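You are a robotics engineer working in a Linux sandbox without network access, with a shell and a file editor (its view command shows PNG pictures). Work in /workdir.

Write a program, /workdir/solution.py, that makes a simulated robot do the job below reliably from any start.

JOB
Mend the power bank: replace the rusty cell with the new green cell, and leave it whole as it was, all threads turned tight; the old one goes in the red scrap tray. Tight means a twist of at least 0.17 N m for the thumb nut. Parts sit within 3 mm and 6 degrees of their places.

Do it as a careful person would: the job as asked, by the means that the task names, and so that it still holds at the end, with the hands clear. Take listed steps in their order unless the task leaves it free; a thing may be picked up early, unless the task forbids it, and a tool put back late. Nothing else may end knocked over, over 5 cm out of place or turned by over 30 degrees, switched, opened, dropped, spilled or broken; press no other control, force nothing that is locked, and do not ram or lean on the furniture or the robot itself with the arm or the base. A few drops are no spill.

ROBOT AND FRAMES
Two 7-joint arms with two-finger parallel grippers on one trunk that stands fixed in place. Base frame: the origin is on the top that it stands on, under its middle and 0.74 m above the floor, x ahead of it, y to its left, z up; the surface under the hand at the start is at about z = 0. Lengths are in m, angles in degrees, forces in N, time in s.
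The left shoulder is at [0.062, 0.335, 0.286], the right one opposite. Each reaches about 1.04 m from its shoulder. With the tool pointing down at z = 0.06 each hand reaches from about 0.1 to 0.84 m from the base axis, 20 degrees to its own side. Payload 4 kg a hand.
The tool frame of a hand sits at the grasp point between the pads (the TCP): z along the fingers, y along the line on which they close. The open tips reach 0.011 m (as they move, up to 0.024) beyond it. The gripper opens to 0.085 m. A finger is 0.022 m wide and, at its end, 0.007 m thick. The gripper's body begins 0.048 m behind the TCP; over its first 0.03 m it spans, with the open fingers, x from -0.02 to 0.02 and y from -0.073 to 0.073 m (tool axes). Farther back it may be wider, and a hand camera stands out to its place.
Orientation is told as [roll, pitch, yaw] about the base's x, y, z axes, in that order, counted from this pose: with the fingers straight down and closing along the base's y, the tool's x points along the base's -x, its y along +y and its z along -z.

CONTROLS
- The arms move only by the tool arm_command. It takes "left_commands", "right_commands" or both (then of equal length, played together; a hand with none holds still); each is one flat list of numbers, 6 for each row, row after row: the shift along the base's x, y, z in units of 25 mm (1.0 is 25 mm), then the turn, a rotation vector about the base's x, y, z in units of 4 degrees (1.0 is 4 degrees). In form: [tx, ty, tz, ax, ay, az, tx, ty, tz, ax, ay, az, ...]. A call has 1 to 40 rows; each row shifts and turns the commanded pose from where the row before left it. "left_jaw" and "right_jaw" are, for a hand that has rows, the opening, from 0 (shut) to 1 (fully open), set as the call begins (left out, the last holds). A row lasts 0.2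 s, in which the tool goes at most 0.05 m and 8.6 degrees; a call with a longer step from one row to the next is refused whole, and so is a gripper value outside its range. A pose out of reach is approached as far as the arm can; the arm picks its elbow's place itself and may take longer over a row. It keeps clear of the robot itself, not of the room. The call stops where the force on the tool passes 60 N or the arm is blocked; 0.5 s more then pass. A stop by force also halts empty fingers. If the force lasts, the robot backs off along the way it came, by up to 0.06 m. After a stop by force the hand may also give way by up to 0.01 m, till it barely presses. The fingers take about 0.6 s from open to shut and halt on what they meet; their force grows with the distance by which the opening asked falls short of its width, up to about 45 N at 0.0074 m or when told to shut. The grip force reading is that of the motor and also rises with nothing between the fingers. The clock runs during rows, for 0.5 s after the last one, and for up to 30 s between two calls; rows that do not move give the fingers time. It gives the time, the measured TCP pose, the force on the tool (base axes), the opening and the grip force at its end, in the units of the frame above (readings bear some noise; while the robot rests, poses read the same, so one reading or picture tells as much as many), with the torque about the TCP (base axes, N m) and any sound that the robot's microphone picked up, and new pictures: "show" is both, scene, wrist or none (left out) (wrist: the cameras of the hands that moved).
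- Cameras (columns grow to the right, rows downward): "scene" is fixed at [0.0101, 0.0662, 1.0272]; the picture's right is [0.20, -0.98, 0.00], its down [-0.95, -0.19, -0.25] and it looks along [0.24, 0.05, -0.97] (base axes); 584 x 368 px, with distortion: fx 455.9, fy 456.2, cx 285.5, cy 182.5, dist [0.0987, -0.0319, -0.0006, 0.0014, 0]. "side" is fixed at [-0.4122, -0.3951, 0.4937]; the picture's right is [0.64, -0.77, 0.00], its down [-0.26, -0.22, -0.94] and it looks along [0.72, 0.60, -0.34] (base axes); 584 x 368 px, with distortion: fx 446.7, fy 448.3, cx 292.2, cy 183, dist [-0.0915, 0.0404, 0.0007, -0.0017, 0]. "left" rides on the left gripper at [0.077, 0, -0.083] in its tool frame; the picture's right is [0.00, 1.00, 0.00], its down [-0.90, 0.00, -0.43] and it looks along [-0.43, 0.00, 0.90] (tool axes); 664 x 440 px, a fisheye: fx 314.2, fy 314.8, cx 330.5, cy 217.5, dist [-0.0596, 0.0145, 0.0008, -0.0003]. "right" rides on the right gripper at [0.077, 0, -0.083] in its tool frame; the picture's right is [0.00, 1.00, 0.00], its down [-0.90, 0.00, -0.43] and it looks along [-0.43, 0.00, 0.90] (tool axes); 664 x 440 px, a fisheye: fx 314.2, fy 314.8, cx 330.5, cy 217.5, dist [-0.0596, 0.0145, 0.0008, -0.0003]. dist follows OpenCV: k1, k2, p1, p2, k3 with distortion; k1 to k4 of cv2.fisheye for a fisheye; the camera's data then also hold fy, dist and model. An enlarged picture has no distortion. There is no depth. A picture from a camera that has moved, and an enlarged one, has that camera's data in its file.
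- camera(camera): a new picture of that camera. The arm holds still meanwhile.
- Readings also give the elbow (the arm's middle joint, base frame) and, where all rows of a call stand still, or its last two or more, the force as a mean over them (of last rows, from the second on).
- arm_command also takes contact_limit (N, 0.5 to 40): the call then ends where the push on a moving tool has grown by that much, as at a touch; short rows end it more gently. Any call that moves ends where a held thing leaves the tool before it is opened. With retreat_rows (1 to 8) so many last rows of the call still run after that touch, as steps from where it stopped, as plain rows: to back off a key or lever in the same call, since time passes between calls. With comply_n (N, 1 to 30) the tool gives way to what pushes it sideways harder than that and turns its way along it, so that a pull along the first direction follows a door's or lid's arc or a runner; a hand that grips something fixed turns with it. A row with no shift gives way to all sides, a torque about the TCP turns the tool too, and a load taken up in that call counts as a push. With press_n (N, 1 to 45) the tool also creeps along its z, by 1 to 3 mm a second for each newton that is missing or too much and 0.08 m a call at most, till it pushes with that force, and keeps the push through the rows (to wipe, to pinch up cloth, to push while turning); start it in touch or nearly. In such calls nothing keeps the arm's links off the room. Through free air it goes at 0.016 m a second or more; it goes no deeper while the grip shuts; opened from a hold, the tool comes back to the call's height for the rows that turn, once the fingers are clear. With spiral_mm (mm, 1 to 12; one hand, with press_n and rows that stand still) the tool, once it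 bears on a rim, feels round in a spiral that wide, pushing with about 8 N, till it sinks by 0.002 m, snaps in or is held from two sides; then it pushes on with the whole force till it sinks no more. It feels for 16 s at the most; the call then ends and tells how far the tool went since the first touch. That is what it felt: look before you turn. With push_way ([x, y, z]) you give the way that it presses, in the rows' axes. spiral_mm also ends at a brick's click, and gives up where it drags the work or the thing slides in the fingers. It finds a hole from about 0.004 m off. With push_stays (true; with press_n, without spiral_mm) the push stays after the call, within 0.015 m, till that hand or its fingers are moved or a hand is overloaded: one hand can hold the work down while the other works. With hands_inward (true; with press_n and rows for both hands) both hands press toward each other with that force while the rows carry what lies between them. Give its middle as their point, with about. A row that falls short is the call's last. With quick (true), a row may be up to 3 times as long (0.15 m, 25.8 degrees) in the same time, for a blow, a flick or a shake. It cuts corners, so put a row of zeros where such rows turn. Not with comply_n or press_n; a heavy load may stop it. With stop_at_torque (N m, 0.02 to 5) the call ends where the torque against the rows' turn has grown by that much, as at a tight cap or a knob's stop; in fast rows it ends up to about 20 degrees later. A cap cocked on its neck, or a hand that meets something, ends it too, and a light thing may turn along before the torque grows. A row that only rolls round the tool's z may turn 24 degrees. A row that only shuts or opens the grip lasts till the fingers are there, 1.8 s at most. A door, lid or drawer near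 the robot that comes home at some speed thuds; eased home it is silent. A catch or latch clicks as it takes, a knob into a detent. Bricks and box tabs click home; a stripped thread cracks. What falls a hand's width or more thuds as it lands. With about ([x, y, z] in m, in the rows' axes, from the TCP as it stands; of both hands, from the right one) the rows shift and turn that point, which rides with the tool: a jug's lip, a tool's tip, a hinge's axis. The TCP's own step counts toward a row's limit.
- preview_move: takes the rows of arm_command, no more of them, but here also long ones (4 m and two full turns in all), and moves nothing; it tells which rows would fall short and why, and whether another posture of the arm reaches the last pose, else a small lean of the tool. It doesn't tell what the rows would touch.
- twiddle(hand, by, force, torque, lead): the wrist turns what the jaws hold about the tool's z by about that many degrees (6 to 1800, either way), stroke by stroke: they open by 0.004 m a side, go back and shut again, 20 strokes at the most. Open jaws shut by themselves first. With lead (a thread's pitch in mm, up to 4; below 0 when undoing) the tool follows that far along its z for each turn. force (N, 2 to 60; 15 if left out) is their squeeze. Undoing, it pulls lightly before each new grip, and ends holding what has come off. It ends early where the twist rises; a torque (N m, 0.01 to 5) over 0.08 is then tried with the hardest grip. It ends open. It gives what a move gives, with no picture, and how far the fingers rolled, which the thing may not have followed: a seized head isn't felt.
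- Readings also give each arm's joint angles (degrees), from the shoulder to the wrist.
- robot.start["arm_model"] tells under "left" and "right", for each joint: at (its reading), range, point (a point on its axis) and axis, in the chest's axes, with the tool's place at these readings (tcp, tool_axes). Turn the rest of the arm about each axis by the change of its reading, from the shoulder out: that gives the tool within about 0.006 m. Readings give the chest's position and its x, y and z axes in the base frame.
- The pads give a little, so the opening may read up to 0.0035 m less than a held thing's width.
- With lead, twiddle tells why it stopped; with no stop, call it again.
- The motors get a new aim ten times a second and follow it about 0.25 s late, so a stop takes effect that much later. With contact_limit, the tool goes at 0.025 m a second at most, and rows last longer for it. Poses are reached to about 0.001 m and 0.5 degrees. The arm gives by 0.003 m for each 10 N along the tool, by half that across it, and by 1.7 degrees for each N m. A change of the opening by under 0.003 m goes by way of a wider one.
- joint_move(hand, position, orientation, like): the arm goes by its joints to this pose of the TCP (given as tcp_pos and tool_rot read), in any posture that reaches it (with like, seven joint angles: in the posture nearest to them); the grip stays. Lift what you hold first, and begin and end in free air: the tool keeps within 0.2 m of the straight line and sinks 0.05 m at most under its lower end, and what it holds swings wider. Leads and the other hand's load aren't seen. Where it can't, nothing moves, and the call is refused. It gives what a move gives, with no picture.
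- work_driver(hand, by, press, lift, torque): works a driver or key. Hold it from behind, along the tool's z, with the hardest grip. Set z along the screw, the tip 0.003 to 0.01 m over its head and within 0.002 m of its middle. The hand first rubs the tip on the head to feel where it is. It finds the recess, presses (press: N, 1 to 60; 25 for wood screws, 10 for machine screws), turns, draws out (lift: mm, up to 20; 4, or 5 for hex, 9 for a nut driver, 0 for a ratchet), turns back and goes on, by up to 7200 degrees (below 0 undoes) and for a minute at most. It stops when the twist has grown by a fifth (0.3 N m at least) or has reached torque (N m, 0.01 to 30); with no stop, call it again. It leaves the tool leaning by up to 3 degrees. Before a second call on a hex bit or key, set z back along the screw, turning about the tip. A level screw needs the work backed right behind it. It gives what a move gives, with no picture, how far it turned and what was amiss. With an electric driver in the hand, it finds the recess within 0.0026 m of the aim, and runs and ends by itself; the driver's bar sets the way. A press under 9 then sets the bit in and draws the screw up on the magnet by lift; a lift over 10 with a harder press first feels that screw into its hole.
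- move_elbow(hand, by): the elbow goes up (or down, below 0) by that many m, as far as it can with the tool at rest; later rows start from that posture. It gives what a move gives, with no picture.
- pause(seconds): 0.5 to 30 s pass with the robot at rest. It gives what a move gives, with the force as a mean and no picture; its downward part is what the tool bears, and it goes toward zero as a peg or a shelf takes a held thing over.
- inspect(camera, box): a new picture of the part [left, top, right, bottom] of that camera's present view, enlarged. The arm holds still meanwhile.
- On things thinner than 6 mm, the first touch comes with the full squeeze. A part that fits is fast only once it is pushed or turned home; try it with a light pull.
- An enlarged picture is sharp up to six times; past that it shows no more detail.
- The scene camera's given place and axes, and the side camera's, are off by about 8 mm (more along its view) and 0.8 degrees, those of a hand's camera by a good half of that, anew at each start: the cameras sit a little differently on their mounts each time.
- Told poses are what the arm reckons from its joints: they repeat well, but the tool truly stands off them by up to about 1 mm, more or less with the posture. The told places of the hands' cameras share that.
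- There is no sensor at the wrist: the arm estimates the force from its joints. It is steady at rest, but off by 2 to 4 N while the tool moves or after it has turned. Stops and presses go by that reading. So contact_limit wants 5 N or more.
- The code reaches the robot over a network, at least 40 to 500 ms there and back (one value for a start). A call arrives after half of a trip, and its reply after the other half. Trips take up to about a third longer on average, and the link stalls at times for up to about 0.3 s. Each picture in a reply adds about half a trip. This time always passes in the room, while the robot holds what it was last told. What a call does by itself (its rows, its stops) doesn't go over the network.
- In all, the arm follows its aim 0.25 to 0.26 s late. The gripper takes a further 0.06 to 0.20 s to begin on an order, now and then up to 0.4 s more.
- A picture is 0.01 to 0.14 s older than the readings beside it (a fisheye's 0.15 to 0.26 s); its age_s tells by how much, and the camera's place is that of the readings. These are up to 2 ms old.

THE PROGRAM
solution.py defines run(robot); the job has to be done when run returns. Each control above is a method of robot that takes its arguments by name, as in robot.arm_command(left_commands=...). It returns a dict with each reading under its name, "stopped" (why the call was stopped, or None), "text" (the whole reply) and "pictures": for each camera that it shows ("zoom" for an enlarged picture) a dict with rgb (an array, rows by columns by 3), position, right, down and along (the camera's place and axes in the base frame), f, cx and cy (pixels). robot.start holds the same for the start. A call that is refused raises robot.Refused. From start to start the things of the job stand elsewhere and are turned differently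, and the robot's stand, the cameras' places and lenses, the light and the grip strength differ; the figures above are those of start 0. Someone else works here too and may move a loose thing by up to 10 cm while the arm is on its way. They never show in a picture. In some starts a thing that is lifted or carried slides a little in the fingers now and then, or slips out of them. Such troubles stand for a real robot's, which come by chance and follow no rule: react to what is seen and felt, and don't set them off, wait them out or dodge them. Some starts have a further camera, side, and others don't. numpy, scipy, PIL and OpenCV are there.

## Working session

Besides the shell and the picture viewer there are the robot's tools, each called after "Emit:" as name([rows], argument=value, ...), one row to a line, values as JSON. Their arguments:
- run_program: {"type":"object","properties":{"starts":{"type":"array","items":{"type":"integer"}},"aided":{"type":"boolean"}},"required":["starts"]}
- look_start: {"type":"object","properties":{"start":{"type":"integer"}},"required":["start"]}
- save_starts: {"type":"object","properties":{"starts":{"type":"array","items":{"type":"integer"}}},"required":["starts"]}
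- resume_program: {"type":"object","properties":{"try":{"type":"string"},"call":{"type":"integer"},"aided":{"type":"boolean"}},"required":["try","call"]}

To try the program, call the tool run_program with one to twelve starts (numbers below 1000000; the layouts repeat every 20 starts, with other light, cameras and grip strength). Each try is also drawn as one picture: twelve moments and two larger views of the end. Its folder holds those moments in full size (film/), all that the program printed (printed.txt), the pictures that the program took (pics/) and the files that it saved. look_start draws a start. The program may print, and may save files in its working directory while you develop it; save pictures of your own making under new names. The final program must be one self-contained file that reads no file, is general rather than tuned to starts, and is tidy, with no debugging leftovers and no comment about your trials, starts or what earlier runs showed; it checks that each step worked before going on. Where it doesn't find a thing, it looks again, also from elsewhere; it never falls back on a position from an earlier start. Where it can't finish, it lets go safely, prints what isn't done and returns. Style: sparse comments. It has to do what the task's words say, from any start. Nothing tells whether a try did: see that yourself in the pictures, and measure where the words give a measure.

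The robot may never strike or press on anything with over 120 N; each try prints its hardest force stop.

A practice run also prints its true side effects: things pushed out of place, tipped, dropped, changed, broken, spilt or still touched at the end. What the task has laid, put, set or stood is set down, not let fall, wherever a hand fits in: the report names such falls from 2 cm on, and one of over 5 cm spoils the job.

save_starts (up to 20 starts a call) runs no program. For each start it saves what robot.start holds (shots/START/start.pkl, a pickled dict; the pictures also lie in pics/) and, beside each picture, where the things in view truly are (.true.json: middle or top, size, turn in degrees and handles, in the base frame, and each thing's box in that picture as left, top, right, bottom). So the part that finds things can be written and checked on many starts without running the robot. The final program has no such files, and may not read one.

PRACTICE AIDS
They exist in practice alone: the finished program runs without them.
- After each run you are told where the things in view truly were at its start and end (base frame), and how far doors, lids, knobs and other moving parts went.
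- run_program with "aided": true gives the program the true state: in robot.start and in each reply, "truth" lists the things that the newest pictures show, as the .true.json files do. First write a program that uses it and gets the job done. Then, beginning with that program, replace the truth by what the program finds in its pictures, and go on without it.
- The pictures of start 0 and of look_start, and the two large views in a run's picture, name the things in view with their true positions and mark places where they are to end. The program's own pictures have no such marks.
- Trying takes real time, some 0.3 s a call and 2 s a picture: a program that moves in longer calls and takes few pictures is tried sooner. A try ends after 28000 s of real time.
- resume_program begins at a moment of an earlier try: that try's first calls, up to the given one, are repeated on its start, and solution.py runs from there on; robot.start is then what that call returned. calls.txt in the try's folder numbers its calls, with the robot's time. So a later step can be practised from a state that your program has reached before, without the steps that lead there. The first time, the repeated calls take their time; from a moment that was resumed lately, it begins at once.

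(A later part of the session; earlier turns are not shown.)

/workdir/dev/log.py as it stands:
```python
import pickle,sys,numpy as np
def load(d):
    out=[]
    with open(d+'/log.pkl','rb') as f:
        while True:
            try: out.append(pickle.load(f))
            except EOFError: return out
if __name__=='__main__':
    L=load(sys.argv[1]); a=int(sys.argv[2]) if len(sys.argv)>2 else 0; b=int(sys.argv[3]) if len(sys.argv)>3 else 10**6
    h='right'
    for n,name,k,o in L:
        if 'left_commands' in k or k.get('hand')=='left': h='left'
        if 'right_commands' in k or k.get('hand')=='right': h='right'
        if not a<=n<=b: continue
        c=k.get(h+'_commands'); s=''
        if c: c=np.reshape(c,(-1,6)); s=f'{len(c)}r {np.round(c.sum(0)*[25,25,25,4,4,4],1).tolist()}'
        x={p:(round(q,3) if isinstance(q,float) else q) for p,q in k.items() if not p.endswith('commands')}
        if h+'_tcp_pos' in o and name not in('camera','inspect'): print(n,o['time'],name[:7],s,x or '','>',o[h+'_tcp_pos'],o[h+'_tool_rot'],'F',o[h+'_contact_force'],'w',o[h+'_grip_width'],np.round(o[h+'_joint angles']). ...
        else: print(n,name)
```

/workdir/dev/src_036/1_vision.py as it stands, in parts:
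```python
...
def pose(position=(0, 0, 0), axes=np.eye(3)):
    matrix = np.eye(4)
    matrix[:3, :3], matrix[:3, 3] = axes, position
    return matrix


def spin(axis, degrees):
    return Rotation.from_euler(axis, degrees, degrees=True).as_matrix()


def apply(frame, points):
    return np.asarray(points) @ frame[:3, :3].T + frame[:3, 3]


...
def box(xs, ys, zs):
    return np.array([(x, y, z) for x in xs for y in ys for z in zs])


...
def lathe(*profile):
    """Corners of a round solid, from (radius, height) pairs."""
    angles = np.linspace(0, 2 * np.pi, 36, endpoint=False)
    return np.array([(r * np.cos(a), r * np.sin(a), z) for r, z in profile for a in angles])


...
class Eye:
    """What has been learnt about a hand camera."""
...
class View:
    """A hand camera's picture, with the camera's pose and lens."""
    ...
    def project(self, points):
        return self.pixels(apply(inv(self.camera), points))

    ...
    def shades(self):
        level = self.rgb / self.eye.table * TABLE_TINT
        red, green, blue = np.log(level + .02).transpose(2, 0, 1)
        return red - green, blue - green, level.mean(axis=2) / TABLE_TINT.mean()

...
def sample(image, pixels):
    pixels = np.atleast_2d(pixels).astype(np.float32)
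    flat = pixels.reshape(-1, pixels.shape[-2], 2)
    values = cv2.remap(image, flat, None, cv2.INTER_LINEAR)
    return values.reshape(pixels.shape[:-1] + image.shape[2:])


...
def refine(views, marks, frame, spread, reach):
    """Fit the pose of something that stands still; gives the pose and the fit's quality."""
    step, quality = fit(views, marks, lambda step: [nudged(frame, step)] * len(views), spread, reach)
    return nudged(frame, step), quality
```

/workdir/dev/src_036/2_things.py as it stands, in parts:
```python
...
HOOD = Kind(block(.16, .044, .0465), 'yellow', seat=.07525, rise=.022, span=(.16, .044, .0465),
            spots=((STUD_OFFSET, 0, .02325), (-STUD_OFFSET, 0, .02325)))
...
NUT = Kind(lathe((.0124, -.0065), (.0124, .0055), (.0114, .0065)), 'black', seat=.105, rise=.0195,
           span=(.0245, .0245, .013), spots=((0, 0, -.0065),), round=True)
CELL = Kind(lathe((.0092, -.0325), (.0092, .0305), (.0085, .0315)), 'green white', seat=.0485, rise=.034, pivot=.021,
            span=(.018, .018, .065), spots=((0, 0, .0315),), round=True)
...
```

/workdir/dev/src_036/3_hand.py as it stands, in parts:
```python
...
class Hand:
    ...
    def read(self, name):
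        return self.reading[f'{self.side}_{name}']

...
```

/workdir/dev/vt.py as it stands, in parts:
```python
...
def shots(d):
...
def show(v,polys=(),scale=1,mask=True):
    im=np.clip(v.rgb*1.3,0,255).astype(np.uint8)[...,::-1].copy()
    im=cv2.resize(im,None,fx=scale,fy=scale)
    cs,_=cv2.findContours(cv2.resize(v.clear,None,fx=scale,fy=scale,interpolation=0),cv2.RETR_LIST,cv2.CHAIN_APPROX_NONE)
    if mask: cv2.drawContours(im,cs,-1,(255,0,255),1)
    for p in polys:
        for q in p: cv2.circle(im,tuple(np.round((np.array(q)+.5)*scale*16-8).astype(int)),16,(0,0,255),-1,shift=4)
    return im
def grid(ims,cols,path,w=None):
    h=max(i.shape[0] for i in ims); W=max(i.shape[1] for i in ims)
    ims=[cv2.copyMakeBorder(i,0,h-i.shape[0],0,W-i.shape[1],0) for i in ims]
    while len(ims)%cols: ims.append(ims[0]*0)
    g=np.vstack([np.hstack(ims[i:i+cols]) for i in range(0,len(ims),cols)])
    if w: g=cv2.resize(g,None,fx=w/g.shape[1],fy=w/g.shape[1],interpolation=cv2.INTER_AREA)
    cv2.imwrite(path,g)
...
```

View /tmp/m.png

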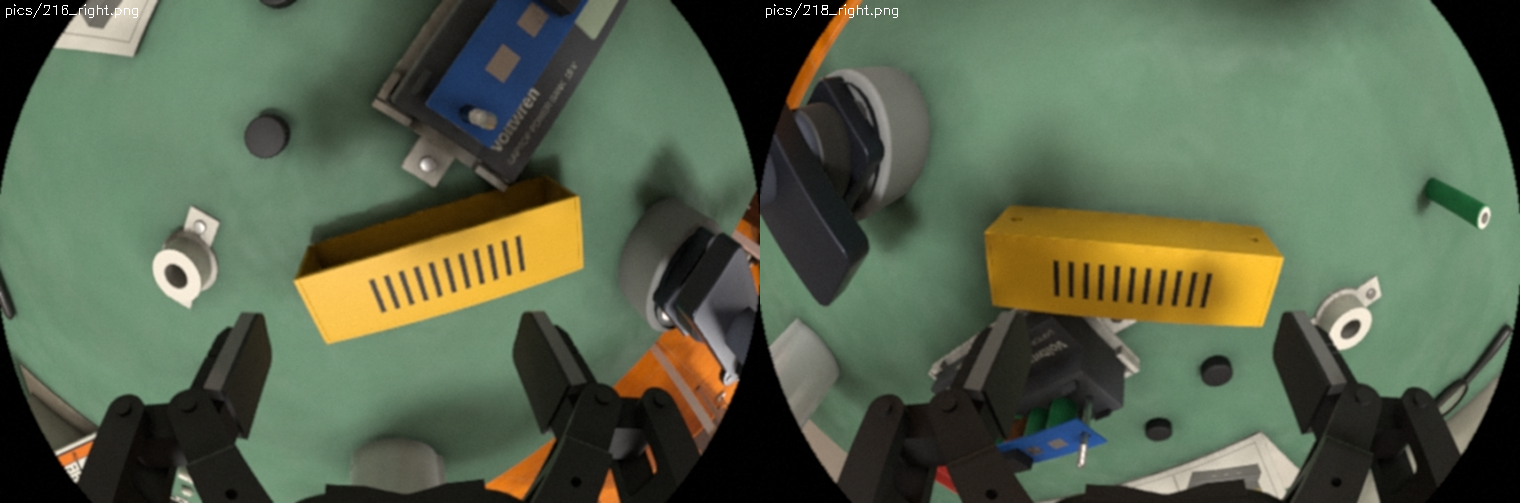

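```bash
cd /workdir && cat dev/vt.py; for d in runs/03[047]_start*; do grep -B12 "search hood" $d/out.txt | grep -E "contrast|spots|search hood" | sed "s#^#${d#runs/} #" ; done | cut -c1-130 | grep -v contrast | awk '/spots/{printf "%s ", $0; next} {print "\n   " $0}' | sed 's/  */ /g' | cut -c1-260 | head -70
```

```text
import sys,pickle,json,numpy as np,cv2,time,glob
sys.path.insert(0,'/workdir/dev')
from log import load
for _f in sorted(glob.glob('/workdir/src/[123]_*.py')): exec(open(_f).read())
MOUNT=pose([.077,0,-.083],np.column_stack([[0,1,0],[-.9008,0,-.4343],[-.4343,0,.9008]]))
def mk(path,eye,w):
    c=pickle.load(open(path,'rb'))
    told=pose(c['position'],np.column_stack([c[k] for k in('right','down','along')]))
    return View(c,eye,told@inv(MOUNT),w)
def shots(d):
    "n -> (picture, tool, opening, truth)"
    out={}; last=None; files=sorted((f for f in glob.glob(d+'/pics/*.png') if '/000_' not in f),key=lambda f:int(f.split('/')[-1].split('_')[0]))
    L=load(d); cnt=sum(l[1] in('camera','inspect') for l in L)
    files=iter([None]*max(cnt-len(files),0)+files[max(len(files)-cnt,0):])
    for n,name,k,o in L:
        if 'right_tcp_pos' in o: last=o
        if name in('camera','inspect'):
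            h=k['camera']; (c,p),=o['pictures'].items()
            f=[next(files)]
            if h not in('left','right') or f[0] is None: continue
            p=dict(p); p['rgb']=cv2.imread(f[0])[...,::-1]
            tool=pose(last[h+'_tcp_pos'],Rotation.from_euler('xyz',last[h+'_tool_rot'],degrees=True).as_matrix()@np.diag([-1,1,-1.]))
            out[n]=(p,tool,last[h+'_grip_width'],o.get('truth'))
    return out
def views(d,eye):
    return {n:View(p,eye,t,w) for n,(p,t,w,_) in shots(d).items()}
def show(v,polys=(),scale=1,mask=True):
    im=np.clip(v.rgb*1.3,0,255).astype(np.uint8)[...,::-1].copy()
    im=cv2.resize(im,None,fx=scale,fy=scale)
    cs,_=cv2.findContours(cv2.resize(v.clear,None,fx=scale,fy=scale,interpolation=0),cv2.RETR_LIST,cv2.CHAIN_APPROX_NONE)
    if mask: cv2.drawContours(im,cs,-1,(255,0,255),1)
    for p in polys:
        for q in p: cv2.circle(im,tuple(np.round((np.array(q)+.5)*scale*16-8).astype(int)),16,(0,0,255),-1,shift=4)
    return im
def grid(ims,cols,path,w=None):
    h=max(i.shape[0] for i in ims); W=max(i.shape[1] for i in ims)
    ims=[cv2.copyMakeBorder(i,0,h-i.shape[0],0,W-i.shape[1],0) for i in ims]
    while len(ims)%cols: ims.append(ims[0]*0)
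    g=np.vstack([np.hstack(ims[i:i+cols]) for i in range(0,len(ims),cols)])
    if w: g=cv2.resize(g,None,fx=w/g.shape[1],fy=w/g.shape[1],interpolation=cv2.INTER_AREA)
    cv2.imwrite(path,g)
np.set_printoptions(suppress=True,linewidth=200)
def calib(vs,eye,H,reach):
    m0=eye.mount
    def frames(s):
        m=nudged(m0,s[:6]); h=nudged(H,s[6:])
        return [v.camera@inv(v.told@m)@h for v in vs]
    s,q=fit(vs,HOOD.solid,'yellow',frames,[.007,.007,.008,.6,.6,.6,.015,.015,0,0,0,6],reach)
    eye.mount=nudged(m0,s[:6]); return nudged(H,s[6:]),q
def detail(v,solid,col,F,scale=3,pad=14,reach=.002,score=False):
    pts,edge,nrm,vis=v.edges(solid,col,F,reach); sil=v.silhouette(solid,F)
    x0,y0=np.maximum(sil.min(0)-pad,0).astype(int); x1,y1=(sil.max(0)+pad).astype(int)
    src=np.clip(v.rgb*1.4,0,255).astype(np.uint8)[...,::-1] if not score else cv2.cvtColor((v.score(col)*200).astype(np.uint8),cv2.COLOR_GRAY2BGR)
    im=cv2.resize(src[y0:y1,x0:x1],None,fx=scale,fy=scale,interpolation=cv2.INTER_LINEAR)
    for P,c in (sil,(0,0,255)),(edge,(255,255,0)):
        for q in P: cv2.circle(im,tuple(np.round((q-[x0,y0]+.5)*scale*16-8).astype(int)),20,c,-1,shift=4)
    return im
PAL=dict(table=(60,90,60),yellow=(0,220,255),blue=(255,80,0),red=(0,0,255),green=(0,255,0),white=(255,255,255),black=(200,0,200))
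def classes(v):
    im=np.zeros(v.rgb.shape,np.uint8)
    for k,c in PAL.items(): im[(v.score(k)>.5)&(v.clear>0)]=c
    return im
def hmap(room,s=4):
    im=cv2.applyColorMap((room.height/.34*255).astype(np.uint8),cv2.COLORMAP_JET); im[room.height==0]=(60,60,60)
    return cv2.resize(im[::-1,::-1],None,fx=s,fy=s,interpolation=0)
034_start113 [191 438s] spots [0. 0. 1.] -0.4 [1.] 034_start113 [193 442s] spots [1. 0.02 0. ] -0.37 [0.9] 034_start113 [193 442s] spots [ 0. 0. -1.] 0 [0.9] 034_start113 [200 459s] spots [-1. -0.02 -0. ] -0.39 [0.92] 
 034_start113 [200 459s] search hood [222.3 272.2 24.2] 91 tilt 180 err [ 0.3 -0.8 1.2] yaw 0.2 Ttilt 0
034_start113 [664 1169s] spots [0. 0. 1.] -0.4 [0.99] 034_start113 [666 1172s] spots [0.87 0.5 0. ] -0.34 [0.97] 034_start113 [666 1172s] spots [ 0. 0. -1.] 0 [0.97] 034_start113 [670 1182s] spots [-0.87 -0.5 -0. ] -0.33 [0.97] 
 034_start113 [670 1182s] search hood [340.4 109.6 24.4] 120 tilt 180 err [-0.6 -0.4 1.4] yaw -0.2 Ttilt 180
034_start117 [421 1085s] spots [0. 0. 1.] 3.22 [0.99] 034_start117 [423 1088s] spots [1. 0.08 0. ] -0.37 [0.79] 034_start117 [423 1088s] spots [ 0. 0. -1.] 0 [0.79] 034_start117 [425 1095s] spots [-1. -0.08 -0. ] -0.36 [0.97] 
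 034_start117 [425 1095s] search hood [410.2 -11.2 22.5] 95 tilt 0 err [ 1.2 -0.2 -0.5] yaw -0.4 Ttilt 0
034_start118 [173 431s] spots [-0.22 -0. 0.98] -0.4 [0.99] 034_start118 [175 435s] spots [0.98 0.01 0.22] -0.37 [0.97] 034_start118 [175 435s] spots [ 0.22 0. -0.98] 0 [0.97] 034_start118 [177 442s] spots [-0.98 -0.01 -0.22] -0.33 [0.77] 
 034_start118 [177 442s] search hood [227.8 -41.8 87.6] 91 tilt 167 err [-0.2 0.2 0.6] yaw 0.7 Ttilt 13
034_start118 [770 1424s] spots [0. 0. 1.] -0.4 [0.99] 034_start118 [772 1428s] spots [ 1. -0. 0.] -0.37 [0.89] 034_start118 [772 1428s] spots [ 0. -0. -1.] 0 [0.89] 034_start118 [774 1434s] spots [-1. 0. -0.] -0.37 [0.97] 
 034_start118 [774 1434s] search hood [420.6 210.1 23.8] 90 tilt 180 err [-0.4 -0.9 0.8] yaw 0.9 Ttilt 180
034_start119 [258 656s] spots [0. 0. 1.] 4.03 [0.99] 034_start119 [260 660s] spots [ 0.49 -0.87 0. ] -0.34 [0.92] 034_start119 [260 660s] spots [ 0. -0. -1.] 0 [0.92] 034_start119 [267 673s] spots [-0.49 0.87 -0. ] -0.38 [0.98] 
 034_start119 [267 673s] search hood [ 80.8 170.2 23.8] 29 tilt 0 err [ 0.8 -0.8 0.8] yaw -0.5 Ttilt 0
034_start122 [183 438s] spots [0. 0. 1.] -0.4 [0.98] 034_start122 [185 442s] spots [ 1. -0. 0.] -0.36 [0.91] 034_start122 [185 442s] spots [ 0. -0. -1.] 0 [0.91] 034_start122 [187 448s] spots [-1. 0. -0.] -0.37 [0.93] 
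 034_start122 [187 448s] search hood [228.7 9.2 76.7] 90 tilt 180 err [-0.3 -0.8 1.7] yaw -0.0 Ttilt 0
034_start122 [530 1001s] spots [0. 0. 1.] -0.4 [0.99] 034_start122 [532 1004s] spots [-0.5 0.87 0. ] -0.35 [0.97] 034_start122 [532 1004s] spots [-0. 0. -1.] 0 [0.97] 034_start122 [534 1011s] spots [ 0.5 -0.87 -0. ] -0.32 [0.88] 
 034_start122 [534 1011s] search hood [380.5 149.6 23.9] -150 tilt 180 err [ 0.5 -0.4 -0.1] yaw 0.1 Ttilt 180
034_start122 [596 1131s] spots [0. 0. 1.] -0.24 [1.] 034_start122 [598 1136s] spots [-0.44 0.9 0. ] -0.36 [0.8] 034_start122 [598 1136s] spots [-0. 0. -1.] 0 [0.8] 034_start122 [600 1142s] spots [ 0.44 -0.9 -0. ] -0.33 [0.89] 
 034_start122 [600 1142s] search hood [375.8 151.3 23.5] -154 tilt 180 err [-0.2 0.3 0.5] yaw 0.9 Ttilt 180
037_start132 [176 403s] spots [-0.01 0.01 1. ] 0.62 [1.] 037_start132 [178 409s] spots [ 0.71 -0.71 0.01] -0.38 [0.81] 037_start132 [178 409s] spots [ 0.01 -0.01 -1. ] 0 [0.81] 037_start132 [180 416s] spots [-0.71 0.71 -0.01] -0.36 [0.91] 
 037_start132 [180 416s] search hood [204.3 93.3 75.7] 45 tilt 1 err [ 0.3 -0.7 0.7] yaw 0.1 Ttilt 0
037_start133 [336 685s] spots [0. 0. 1.] 0.01 [0.] 037_start133 [338 691s] spots [0.99 0.15 0. ] 1.11 [1.] 037_start133 [338 691s] spots [ 0. 0. -1.] 0 [1.] 037_start133 [340 698s] spots [-0.99 -0.15 -0. ] -0.26 [0.97] 
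 037_start133 [340 698s] search hood [ 55.4 127. 23.3] 98 tilt 90 err [ 0.4 -1. 1.3] yaw -0.5 Ttilt 90
037_start133 [361 742s] spots [0. 0. 1.] -0.37 [0.74] 037_start133 [363 745s] spots [0.99 0.16 0. ] 1.28 [1.] 037_start133 [363 745s] spots [ 0. 0. -1.] 0 [1.] 037_start133 [365 752s] spots [-0.99 -0.16 -0. ] -0.29 [0.99] 
 037_start133 [365 752s] search hood [ 42.3 125.2 22.1] 99 tilt 90 err [-0.7 -0.8 0.1] yaw 0.2 Ttilt 90
037_start133 [474 900s] spots [-0.84 0.54 0. ] -0.34 [0.99] 037_start133 [476 903s] spots [-0.54 -0.84 -0. ] -0.38 [0.91] 037_start133 [478 910s] spots [ 0.84 -0.54 -0. ] 0.06 [0.98] 037_start133 [480 914s] spots [0.54 0.84 0. ] -0.38 [0.91] 
 037_start133 [480 914s] search hood [363.6 197.8 80.7] -61 tilt 90 err [-0.4 -0.2 0.7] yaw -24.3 Ttilt 90
037_start133 [511 976s] spots [-0.07 1. 0. ] -0.37 [1.] 037_start133 [513 980s] spots [-1. -0.07 0. ] -0.38 [0.92] 037_start133 [515 989s] spots [ 0.07 -1. -0. ] -0.25 [0.99] 037_start133 [517 992s] spots [ 1. 0.07 -0. ] -0.38 [0.91] 
 037_start133 [517 992s] search hood [368.1 207.4 79.4] -57 tilt 90 err [-0.9 -0.6 -0.6] yaw 31.0 Ttilt 90
037_start134 [210 537s] spots [0.25 0. 0.97] 3.06 [0.99] 037_start134 [212 540s] spots [ 0.97 0.01 -0.25] -0.37 [0.75] 037_start134 [212 540s] spots [-0.25 -0. -0.97] 0 [0.75] 037_start134 [214 546s] spots [-0.97 -0.01 0.25] -0.35 [0.96] 
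 037_start134 [214 546s] search hood [177.6 -90.5 86.3] 90 tilt 14 err [-0.4 -0.5 -0.7] yaw 0.4 Ttilt 12
037_start138 [176 388s] spots [0. 0. 1.] -0.39 [0.69] 037_start138 [180 397s] spots [ 0.77 -0.64 0. ] 0.07 [0.96] 037_start138 [180 397s] spots [ 0. -0. -1.] 0 [0.96] 037_start138 [182 403s] spots [-0.77 0.64 -0. ] -0.09 [0.98] 
 037_start138 [182 403s] search hood [178.1 97.5 22.1] 50 tilt 90 err [1.1 0.5 0.1] yaw -0.0 Ttilt 90
037_start138 [1119 1720s] spots [0. 0. 1.] -0.27 [1.] 037_start138 [1121 1722s] spots [1. 0.01 0. ] -0.36 [0.91] 037_start138 [1121 1722s] spots [ 0. 0. -1.] 0 [0.91] 037_start138 [1123 1728s] spots [-1. -0.01 -0. ] -0.38 [0.97] 
 037_start138 [1123 1728s] search hood [420.4 210.9 23. ] 90 tilt 180 err [ 0.4 -0.1 0. ] yaw 0.3 Ttilt 180
037_start138 [1302 1960s] spots [0. 0. 1.] 4.2 [1.] 037_start138 [1304 1962s] spots [-0.01 1. 0. ] -0.37 [0.83] 037_start138 [1304 1962s] spots [-0. 0. -1.] 0 [0.83] 037_start138 [1306 1966s] spots [ 0.01 -1. -0. ] -0.35 [0.8] 
 037_start138 [1306 1966s] search hood [161.6 130.8 23.1] -179 tilt 0 err [0.6 0.8 0.1] yaw 0.6 Ttilt 0
```

```bash
cd /workdir && cat > /tmp/t2.py <<'E'
exec(open('/workdir/dev/vt.py').read())
import re
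ims=[]
for d in ['runs/037_start133','runs/037_start138','runs/037_start132','runs/037_start134','runs/034_start113','runs/034_start122']:
    S=shots(d); st=pickle.load(open(sorted(glob.glob(d+'/state_*.pkl'),key=lambda f:int(f.split('_')[-1][:-4]))[-1],'rb'))
    L={n:k for n,name,k,o in load(d)}
    pend=[]
    for l in open(d+'/out.txt'):
        m=re.match(r'\[(\d+) .*spots \[(.*?)\] (\S+)',l)
        if m: pend.append((int(m[1]),np.array(m[2].split(),float),float(m[3])))
        m=re.match(r'\[(\d+) .*search (.*?) \[(.*?)\] (\S+) tilt (\S+)',l)
        if m:
            if m[2]=='hood':
                c=np.array(m[3].split(),float)/1e3; b=float(m[4]); print(d[5:],c,m[5])
                for n,z,sc in pend:
                    if z[2]<-.5 or n not in S: continue
                    z=z/norm(z); x=np.array([0,0,1.]) if abs(c[2]-.08)<.004 and m[5]=='90' else spin('z',b)[:,0]
                    x=x-z*(x@z); x/=norm(x); F=pose(c,np.column_stack([x,np.cross(z,x),z]))
                    eye=Eye(**st['hands'][0 if L[n]['camera']=='right' else 1]['eye']); p,t,w,_=S[n]; v=View(p,eye,t,w)
                    F,q=refine([v],HOOD.marks,F,(.003,.003,.0007,0,0,6),.003)
                    pts=apply(F,box(np.linspace(-.05,.05,11),np.linspace(-.012,.012,5),[.02325])); px=v.project(pts); ok=sample(v.clear,px)[0]>0
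                    light=sample(v.shades[2].astype(np.float32),px)[0][ok]
                    out=[]
                    for off in 3,12:
                      r=[]
                      for s in HOOD.spots:
                        face=F@pose(s); rings=[v.project(apply(face,lathe((rad,0)))) for rad in (.0014,.0063)]
                        if not sample(v.clear,rings[0]).all(): r.append(None); continue
                        i,o=[np.log(sample(v.rgb,g)+off) for g in rings]
                        r.append(round(float(np.percentile(norm(i-np.median(o,axis=(0,1)),axis=-1),65)),2))
                      out.append(r)
                    print('   ',n,z.round(1),sc,'light',np.round(np.percentile(light,[25,50,75]),2) if len(light) else None,out)
                    if 'start133' in d and n>470 or 'start138' in d and 1100<n<1200: ims.append(show(v,[px],mask=False))
            pend=[]
grid(ims,4,'/tmp/m.png',1600)
E
python3 /tmp/t2.py
```

```text
037_start133 [0.0554 0.127  0.0233] 90
    336 [0. 0. 1.] 0.01 light None [[None, None], [None, None]]
    338 [1.  0.1 0. ] 1.11 light [0.42 0.42 0.42] [[2.52, 2.76], [1.83, 1.84]]
    340 [-1.  -0.1 -0. ] -0.26 light [0.45 0.45 0.45] [[2.2, 2.57], [1.49, 1.57]]
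037_start133 [0.0423 0.1252 0.0221] 90
    361 [0. 0. 1.] -0.37 light [1. 1. 1.] [[1.16, 1.54], [1.02, 1.32]]
    363 [1.  0.2 0. ] 1.28 light [0.46 0.46 0.46] [[2.84, 2.65], [2.0, 1.8]]
    365 [-1.  -0.2 -0. ] -0.29 light [0.32 0.32 0.32] [[2.21, 2.25], [1.44, 1.35]]
037_start133 [0.3636 0.1978 0.0807] 90
    474 [-0.8  0.5  0. ] -0.34 light [1.07 1.07 1.07] [[2.29, 0.93], [1.47, 0.85]]
    476 [-0.5 -0.8 -0. ] -0.38 light [0.65 0.65 0.65] [[1.35, 0.65], [1.14, 0.55]]
    478 [ 0.8 -0.5 -0. ] 0.06 light [0.59 0.59 0.59] [[3.22, 1.23], [2.24, 0.96]]
    480 [0.5 0.8 0. ] -0.38 light [0.82 0.82 0.82] [[1.31, 0.39], [1.14, 0.35]]
037_start133 [0.3681 0.2074 0.0794] 90
    511 [-0.1  1.   0. ] -0.37 light [1.01 1.01 1.01] [[1.87, 0.95], [1.36, 0.86]]
    513 [-1.  -0.1  0. ] -0.38 light [0.85 0.85 0.85] [[1.4, 0.59], [1.21, 0.53]]
    515 [ 0.1 -1.  -0. ] -0.25 light [0.57 0.57 0.57] [[2.29, 0.91], [1.75, 0.75]]
    517 [ 1.   0.1 -0. ] -0.38 light [0.63 0.63 0.63] [[1.21, 0.47], [1.04, 0.4]]
037_start138 [0.1781 0.0975 0.0221] 90
    176 [0. 0. 1.] -0.39 light [1.5 1.5 1.5] [[0.9, 1.31], [0.84, 1.2]]
    180 [ 0.8 -0.6  0. ] 0.07 light [0.24 0.24 0.24] [[1.96, 1.9], [1.15, 1.03]]
    182 [-0.8  0.6 -0. ] -0.09 light [0.81 0.81 0.81] [[1.49, 2.06], [1.28, 1.6]]
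037_start138 [0.4204 0.2109 0.023 ] 180
    1119 [0. 0. 1.] -0.27 light [0.41 0.41 0.41] [[2.47, 2.38], [1.57, 1.48]]
    1121 [1. 0. 0.] -0.36 light [0.44 0.44 0.44] [[1.16, 1.44], [0.96, 1.13]]
    1123 [-1. -0. -0.] -0.38 light [0.74 0.74 0.74] [[1.32, 1.51], [1.15, 1.25]]
037_start138 [0.1616 0.1308 0.0231] 0
    1302 [0. 0. 1.] 4.2 light [1.64 1.64 1.64] [[5.26, 5.49], [3.99, 4.12]]
    1304 [-0.  1.  0.] -0.37 light [0.71 0.71 0.71] [[1.34, 1.32], [1.14, 1.13]]
    1306 [ 0. -1. -0.] -0.35 light [0.52 0.52 0.52] [[1.15, 1.15], [0.93, 0.93]]
037_start132 [0.2043 0.0933 0.0757] 1
    176 [-0.  0.  1.] 0.62 light [1.35 1.35 1.35] [[1.27, 0.49], [1.17, 0.44]]
    178 [ 0.7 -0.7  0. ] -0.38 light [0.72 0.72 0.72] [[1.19, 1.33], [1.0, 1.08]]
    180 [-0.7  0.7 -0. ] -0.36 light [0.85 0.85 0.85] [[1.25, 1.48], [1.04, 1.21]]
037_start134 [ 0.1776 -0.0905  0.0863] 14
    210 [0.2 0.  1. ] 3.06 light [1.03 1.03 1.03] [[4.61, 4.29], [3.37, 3.04]]
    212 [ 1.   0.  -0.2] -0.37 light [0.54 0.54 0.54] [[1.07, 1.16], [0.88, 0.93]]
    214 [-1.  -0.   0.2] -0.35 light [0.71 0.71 0.71] [[1.95, 1.9], [1.55, 1.49]]
034_start113 [0.2223 0.2722 0.0242] 180
    191 [0. 0. 1.] -0.4 light [1.11 1.11 1.11] [[None, 4.1], [None, 2.98]]
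    193 [1. 0. 0.] -0.37 light [0.46 0.46 0.46] [[1.21, 1.47], [0.98, 1.13]]
    200 [-1. -0. -0.] -0.39 light [1.55 1.55 1.55] [[0.89, 1.08], [0.82, 0.98]]
034_start113 [0.3404 0.1096 0.0244] 180
    664 [0. 0. 1.] -0.4 light None [[2.22, None], [1.26, None]]
    666 [0.9 0.5 0. ] -0.34 light [0.51 0.51 0.51] [[1.09, 1.18], [0.92, 0.96]]
    670 [-0.9 -0.5 -0. ] -0.33 light [0.47 0.47 0.47] [[1.23, 1.45], [1.0, 1.11]]
034_start122 [0.2287 0.0092 0.0767] 180
    183 [0. 0. 1.] -0.4 light [1.34 1.34 1.34] [[None, 0.59], [None, 0.54]]
    185 [ 1. -0.  0.] -0.36 light [0.61 0.61 0.61] [[1.25, 1.5], [1.0, 1.15]]
    187 [-1.  0. -0.] -0.37 light [0.84 0.84 0.84] [[1.45, 1.67], [1.17, 1.33]]
034_start122 [0.3805 0.1496 0.0239] 180
    530 [0. 0. 1.] -0.4 light [0.19 0.19 0.19] [[2.01, None], [1.31, None]]
    532 [-0.5  0.9  0. ] -0.35 light [0.77 0.77 0.77] [[1.46, 1.46], [1.18, 1.19]]
    534 [ 0.5 -0.9 -0. ] -0.32 light [0.52 0.52 0.52] [[1.41, 1.39], [1.02, 1.03]]
034_start122 [0.3758 0.1513 0.0235] 180
    596 [0. 0. 1.] -0.24 light [0.19 0.19 0.19] [[1.77, 2.4], [1.07, 1.53]]
    598 [-0.4  0.9  0. ] -0.36 light [0.75 0.75 0.75] [[1.41, 1.36], [1.16, 1.17]]
    600 [ 0.4 -0.9 -0. ] -0.33 light [0.45 0.45 0.45] [[1.42, 1.38], [1.06, 1.04]]
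```

View /tmp/m.png

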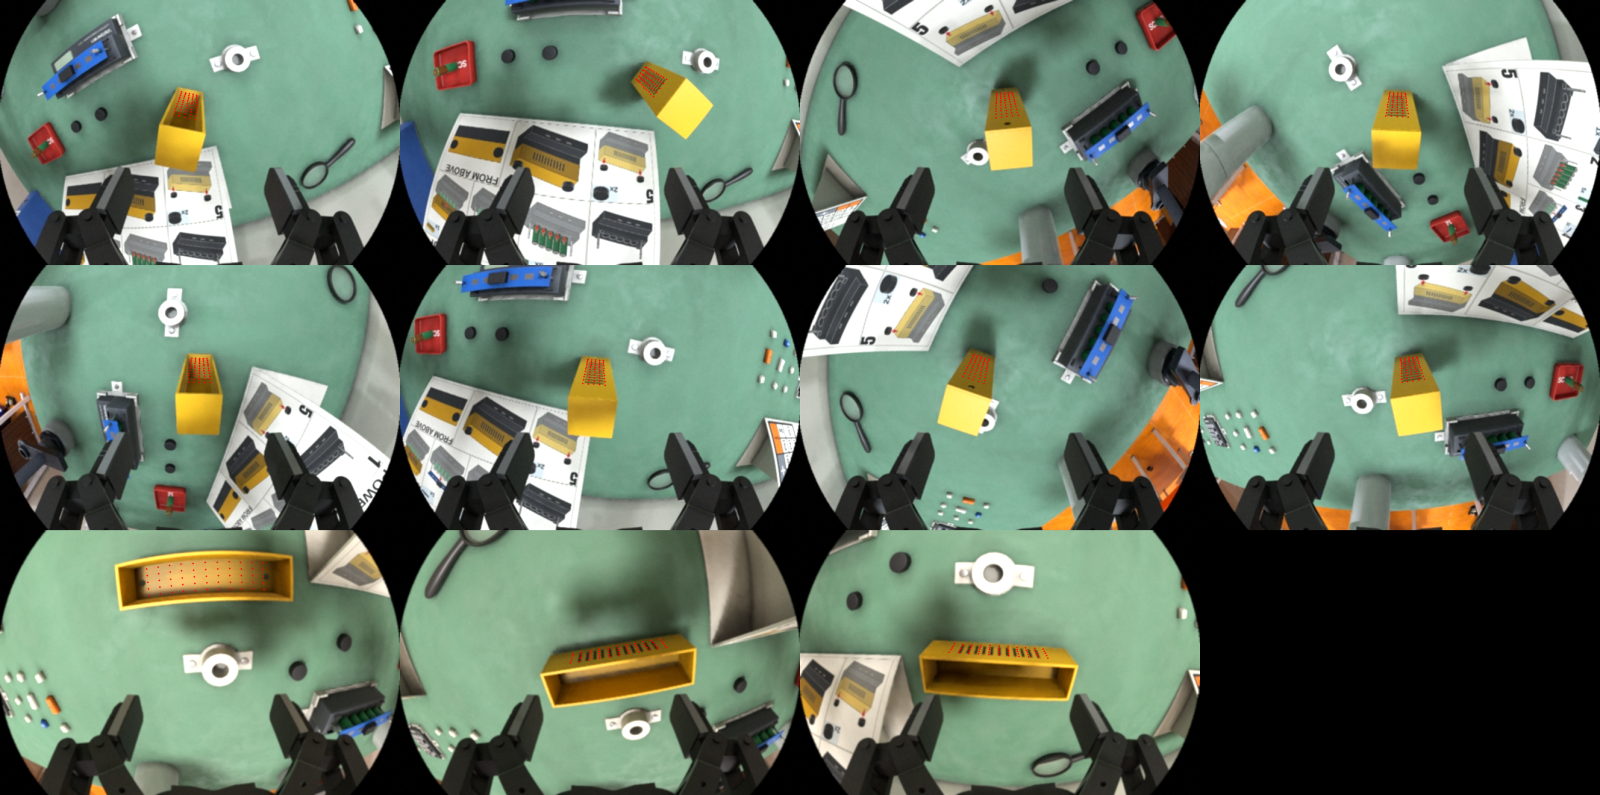

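```bash
cd /workdir && sed -i 's/ok=sample(v.clear,px)\[0\]>0/ok=sample(v.clear,px)>0/; s/px)\[0\]\[ok\]/px)[ok]/; s/np.median(o,axis=(0,1))/np.median(o,axis=0)/; s/for off in 3,12:/for off in 3,10,25:/' /tmp/t2.py && python3 /tmp/t2.py | cut -c1-150 | head -48
```

```text
037_start133 [0.0554 0.127  0.0233] 90
    336 [0. 0. 1.] 0.01 light None [[None, None], [None, None], [None, None]]
    338 [1.  0.1 0. ] 1.11 light [0.49 0.54 0.56] [[1.53, 1.88], [1.15, 1.3], [0.83, 0.89]]
    340 [-1.  -0.1 -0. ] -0.26 light [0.56 0.6  0.66] [[0.14, 0.49], [0.09, 0.26], [0.07, 0.18]]
037_start133 [0.0423 0.1252 0.0221] 90
    361 [0. 0. 1.] -0.37 light [0.72 0.91 1.  ] [[0.04, 0.03], [0.04, 0.03], [0.03, 0.02]]
    363 [1.  0.2 0. ] 1.28 light [0.53 0.55 0.59] [[1.84, 1.68], [1.37, 1.17], [0.99, 0.78]]
    365 [-1.  -0.2 -0. ] -0.29 light [0.48 0.51 0.56] [[0.11, 0.29], [0.08, 0.16], [0.06, 0.1]]
037_start133 [0.3636 0.1978 0.0807] 90
    474 [-0.8  0.5  0. ] -0.34 light [0.49 0.75 0.97] [[0.25, 0.06], [0.12, 0.05], [0.07, 0.05]]
    476 [-0.5 -0.8 -0. ] -0.38 light [0.61 0.69 0.78] [[0.04, 0.09], [0.03, 0.09], [0.02, 0.07]]
    478 [ 0.8 -0.5 -0. ] 0.06 light [0.68 0.69 0.7 ] [[2.25, 0.46], [1.61, 0.36], [1.16, 0.25]]
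    480 [0.5 0.8 0. ] -0.38 light [0.75 0.84 0.96] [[0.02, 0.07], [0.02, 0.06], [0.01, 0.05]]
037_start133 [0.3681 0.2074 0.0794] 90
    511 [-0.1  1.   0. ] -0.37 light [0.53 0.78 0.9 ] [[0.11, 0.03], [0.08, 0.02], [0.05, 0.02]]
    513 [-1.  -0.1  0. ] -0.38 light [0.76 0.89 0.96] [[0.03, 0.13], [0.02, 0.13], [0.02, 0.11]]
    515 [ 0.1 -1.  -0. ] -0.25 light [0.62 0.63 0.64] [[1.34, 0.15], [1.08, 0.13], [0.83, 0.1]]
    517 [ 1.   0.1 -0. ] -0.38 light [0.61 0.65 0.76] [[0.04, 0.07], [0.03, 0.06], [0.02, 0.05]]
037_start138 [0.1781 0.0975 0.0221] 90
    176 [0. 0. 1.] -0.39 light [1.45 1.57 1.67] [[0.01, 0.01], [0.01, 0.01], [0.01, 0.01]]
    180 [ 0.8 -0.6  0. ] 0.07 light [0.27 0.32 0.35] [[0.47, 0.5], [0.36, 0.31], [0.26, 0.2]]
    182 [-0.8  0.6 -0. ] -0.09 light [0.82 0.9  0.96] [[0.31, 0.85], [0.27, 0.63], [0.22, 0.42]]
037_start138 [0.4204 0.2109 0.023 ] 180
    1119 [0. 0. 1.] -0.27 light [0.63 1.09 1.24] [[0.13, 0.25], [0.07, 0.12], [0.04, 0.07]]
    1121 [1. 0. 0.] -0.36 light [0.35 0.46 0.54] [[0.06, 0.04], [0.05, 0.03], [0.04, 0.02]]
    1123 [-1. -0. -0.] -0.38 light [0.58 0.75 0.88] [[0.04, 0.02], [0.03, 0.02], [0.03, 0.01]]
037_start138 [0.1616 0.1308 0.0231] 0
    1302 [0. 0. 1.] 4.2 light [1.65 1.67 1.71] [[4.6, 4.89], [3.66, 3.85], [2.83, 2.94]]
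    1304 [-0.  1.  0.] -0.37 light [0.46 0.61 0.68] [[0.04, 0.03], [0.03, 0.03], [0.03, 0.02]]
    1306 [ 0. -1. -0.] -0.35 light [0.38 0.42 0.48] [[0.07, 0.05], [0.06, 0.04], [0.04, 0.03]]
037_start132 [0.2043 0.0933 0.0757] 1
    176 [-0.  0.  1.] 0.62 light [1.41 1.48 1.58] [[1.15, 1.02], [1.08, 0.92], [0.96, 0.76]]
    178 [ 0.7 -0.7  0. ] -0.38 light [0.54 0.73 0.77] [[0.03, 0.02], [0.02, 0.02], [0.02, 0.01]]
    180 [-0.7  0.7 -0. ] -0.36 light [0.44 0.72 0.78] [[0.06, 0.05], [0.04, 0.04], [0.03, 0.03]]
037_start134 [ 0.1776 -0.0905  0.0863] 14
    210 [0.2 0.  1. ] 3.06 light [1.07 1.1  1.13] [[4.03, 3.44], [3.14, 2.63], [2.32, 1.95]]
    212 [ 1.   0.  -0.2] -0.37 light [0.42 0.52 0.54] [[0.04, 0.03], [0.03, 0.02], [0.02, 0.02]]
    214 [-1.  -0.   0.2] -0.35 light [0.63 0.72 0.76] [[0.05, 0.07], [0.04, 0.05], [0.03, 0.03]]
034_start113 [0.2223 0.2722 0.0242] 180
    191 [0. 0. 1.] -0.4 light [1.5  1.62 1.69] [[None, 3.3], [None, 2.56], [None, 1.92]]
    193 [1. 0. 0.] -0.37 light [0.35 0.47 0.57] [[0.03, 0.06], [0.03, 0.04], [0.02, 0.03]]
    200 [-1. -0. -0.] -0.39 light [1.56 1.6  1.61] [[0.01, 0.01], [0.0, 0.01], [0.0, 0.01]]
034_start113 [0.3404 0.1096 0.0244] 180
    664 [0. 0. 1.] -0.4 light [0.48 0.63 0.75] [[0.3, None], [0.13, None], [0.07, None]]
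    666 [0.9 0.5 0. ] -0.34 light [0.49 0.55 0.6 ] [[0.08, 0.06], [0.07, 0.05], [0.05, 0.04]]
    670 [-0.9 -0.5 -0. ] -0.33 light [0.29 0.34 0.44] [[0.08, 0.11], [0.07, 0.08], [0.05, 0.05]]
034_start122 [0.2287 0.0092 0.0767] 180
    183 [0. 0. 1.] -0.4 light [1.37 1.48 1.59] [[None, 1.03], [None, 0.93], [None, 0.77]]
```

```bash
cd /workdir && cat > /tmp/t3.py <<'E'
exec(open('/workdir/dev/vt.py').read())
import re
for d in sorted(glob.glob('runs/037_start*')+glob.glob('runs/034_start11[2-9]')):
    S=shots(d); st=pickle.load(open(sorted(glob.glob(d+'/state_*.pkl'),key=lambda f:int(f.split('_')[-1][:-4]))[-1],'rb'))
    L={n:k for n,name,k,o in load(d)}
    pend=[]
    for l in open(d+'/out.txt'):
        m=re.match(r'\[(\d+) .*spots \[(.*?)\] (\S+)',l)
        if m: pend.append((int(m[1]),np.array(m[2].split(),float),float(m[3])))
        m=re.match(r'\[(\d+) .*search (.*?) \[(.*?)\] (\S+) tilt (\S+)',l)
        if m:
            K=NUT if 'nut' in m[2] else CELL if 'new' in m[2] else None
            if K and pend:
                c=np.array(m[3].split(),float)/1e3; row=[]
                for n,z,sc in pend:
                    if sc==0 or n not in S or 'model' in S[n][0] and S[n][0]['model']=='fisheye': continue
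                    z=z/norm(z); x=np.cross(z,(.3,.5,.8)); x/=norm(x); F=pose(c,np.column_stack([x,np.cross(z,x),z]))
                    eye=Eye(**st['hands'][0 if L[n]['camera']=='right' else 1]['eye']); p,t,w,_=S[n]; v=View(p,eye,t,w)
                    F,q=refine([v],K.marks,F,(.003,.003,.0007,0,0,0 if abs(z[2])>.9 else 6),.003)
                    face=F@pose(K.spots[0]); rings=[v.project(apply(face,lathe((rad,0)))) for rad in (.0014,.0063)]
                    r=[]
                    for off in 3,20:
                        i,o=[np.log(sample(v.rgb,g)+off) for g in rings]
                        r.append(round(float(np.percentile(norm(i-np.median(o,axis=0),axis=-1),65)),2))
                    row.append((round(sc+.4,2),r))
                print(d[5:],m[2][-4:],m[5],row)
            pend=[]
E
python3 /tmp/t3.py | cut -c1-120
```

```text
034_start112  nut 0 [(0.06, [0.05, 0.05])]
034_start113  nut 0 [(0.06, [0.06, 0.05])]
034_start113 cell 90 [(0.89, [0.88, 0.71]), (0.06, [0.06, 0.05])]
034_start113  nut 0 [(0.04, [0.04, 0.03])]
034_start113  nut 90 [(1.6, [1.53, 0.77]), (0.04, [0.04, 0.02])]
034_start114  nut 0 [(0.05, [0.05, 0.04])]
034_start114  nut 180 [(3.41, [3.4, 1.51])]
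034_start117  nut 0 [(0.04, [0.04, 0.03])]
034_start118 cell 90 [(0.65, [0.64, 0.54]), (0.19, [0.22, 0.18])]
034_start118 cell 90 [(0.83, [0.83, 0.71]), (0.13, [0.13, 0.09])]
034_start118 cell 90 [(0.04, [0.04, 0.03]), (0.5, [0.51, 0.41])]
034_start119  nut 0 [(0.06, [0.06, 0.05])]
034_start119  nut 0 [(0.06, [0.06, 0.05])]
037_start131  nut 0 [(0.06, [0.05, 0.04])]
037_start131  nut 0 [(0.05, [0.05, 0.04])]
037_start131  nut 0 [(0.04, [0.04, 0.03])]
037_start132  nut 0 [(0.04, [0.04, 0.03])]
037_start132  nut 90 [(1.81, [1.34, 0.64]), (0.07, [0.06, 0.04])]
037_start132  nut 90 [(1.29, [1.29, 0.7]), (0.07, [0.09, 0.06])]
037_start132  nut 90 [(1.46, [1.42, 0.7]), (0.06, [0.06, 0.04])]
037_start133  nut 0 [(0.04, [0.04, 0.03])]
037_start134  nut 0 [(0.04, [0.04, 0.03])]
037_start134 cell 90 [(1.18, [1.19, 1.07]), (0.07, [0.07, 0.05])]
037_start134 cell 90 [(0.81, [0.82, 0.69]), (0.13, [0.15, 0.12])]
037_start134  nut 0 [(0.07, [0.06, 0.04])]
037_start138 cell 90 [(0.59, [0.59, 0.5]), (0.2, [0.2, 0.17])]
037_start138 cell 90 [(0.62, [0.56, 0.48]), (0.18, [0.17, 0.15])]
037_start138 cell 90 [(0.09, [0.1, 0.08]), (1.15, [1.15, 0.93])]
037_start138 cell 90 [(0.24, [0.24, 0.21]), (0.14, [0.13, 0.1])]
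037_start138 cell 90 [(0.84, [0.84, 0.74]), (0.09, [0.1, 0.08])]
037_start138 cell 90 [(0.83, [0.83, 0.74]), (0.1, [0.09, 0.07])]
037_start138 cell 90 [(0.66, [0.66, 0.57]), (0.14, [0.15, 0.11])]
037_start138 cell 90 [(0.08, [0.09, 0.07]), (0.79, [0.79, 0.63])]
037_start142  nut 0 [(0.05, [0.05, 0.04])]
037_start202 cell 90 [(0.54, [0.55, 0.48]), (0.08, [0.08, 0.06])]
```

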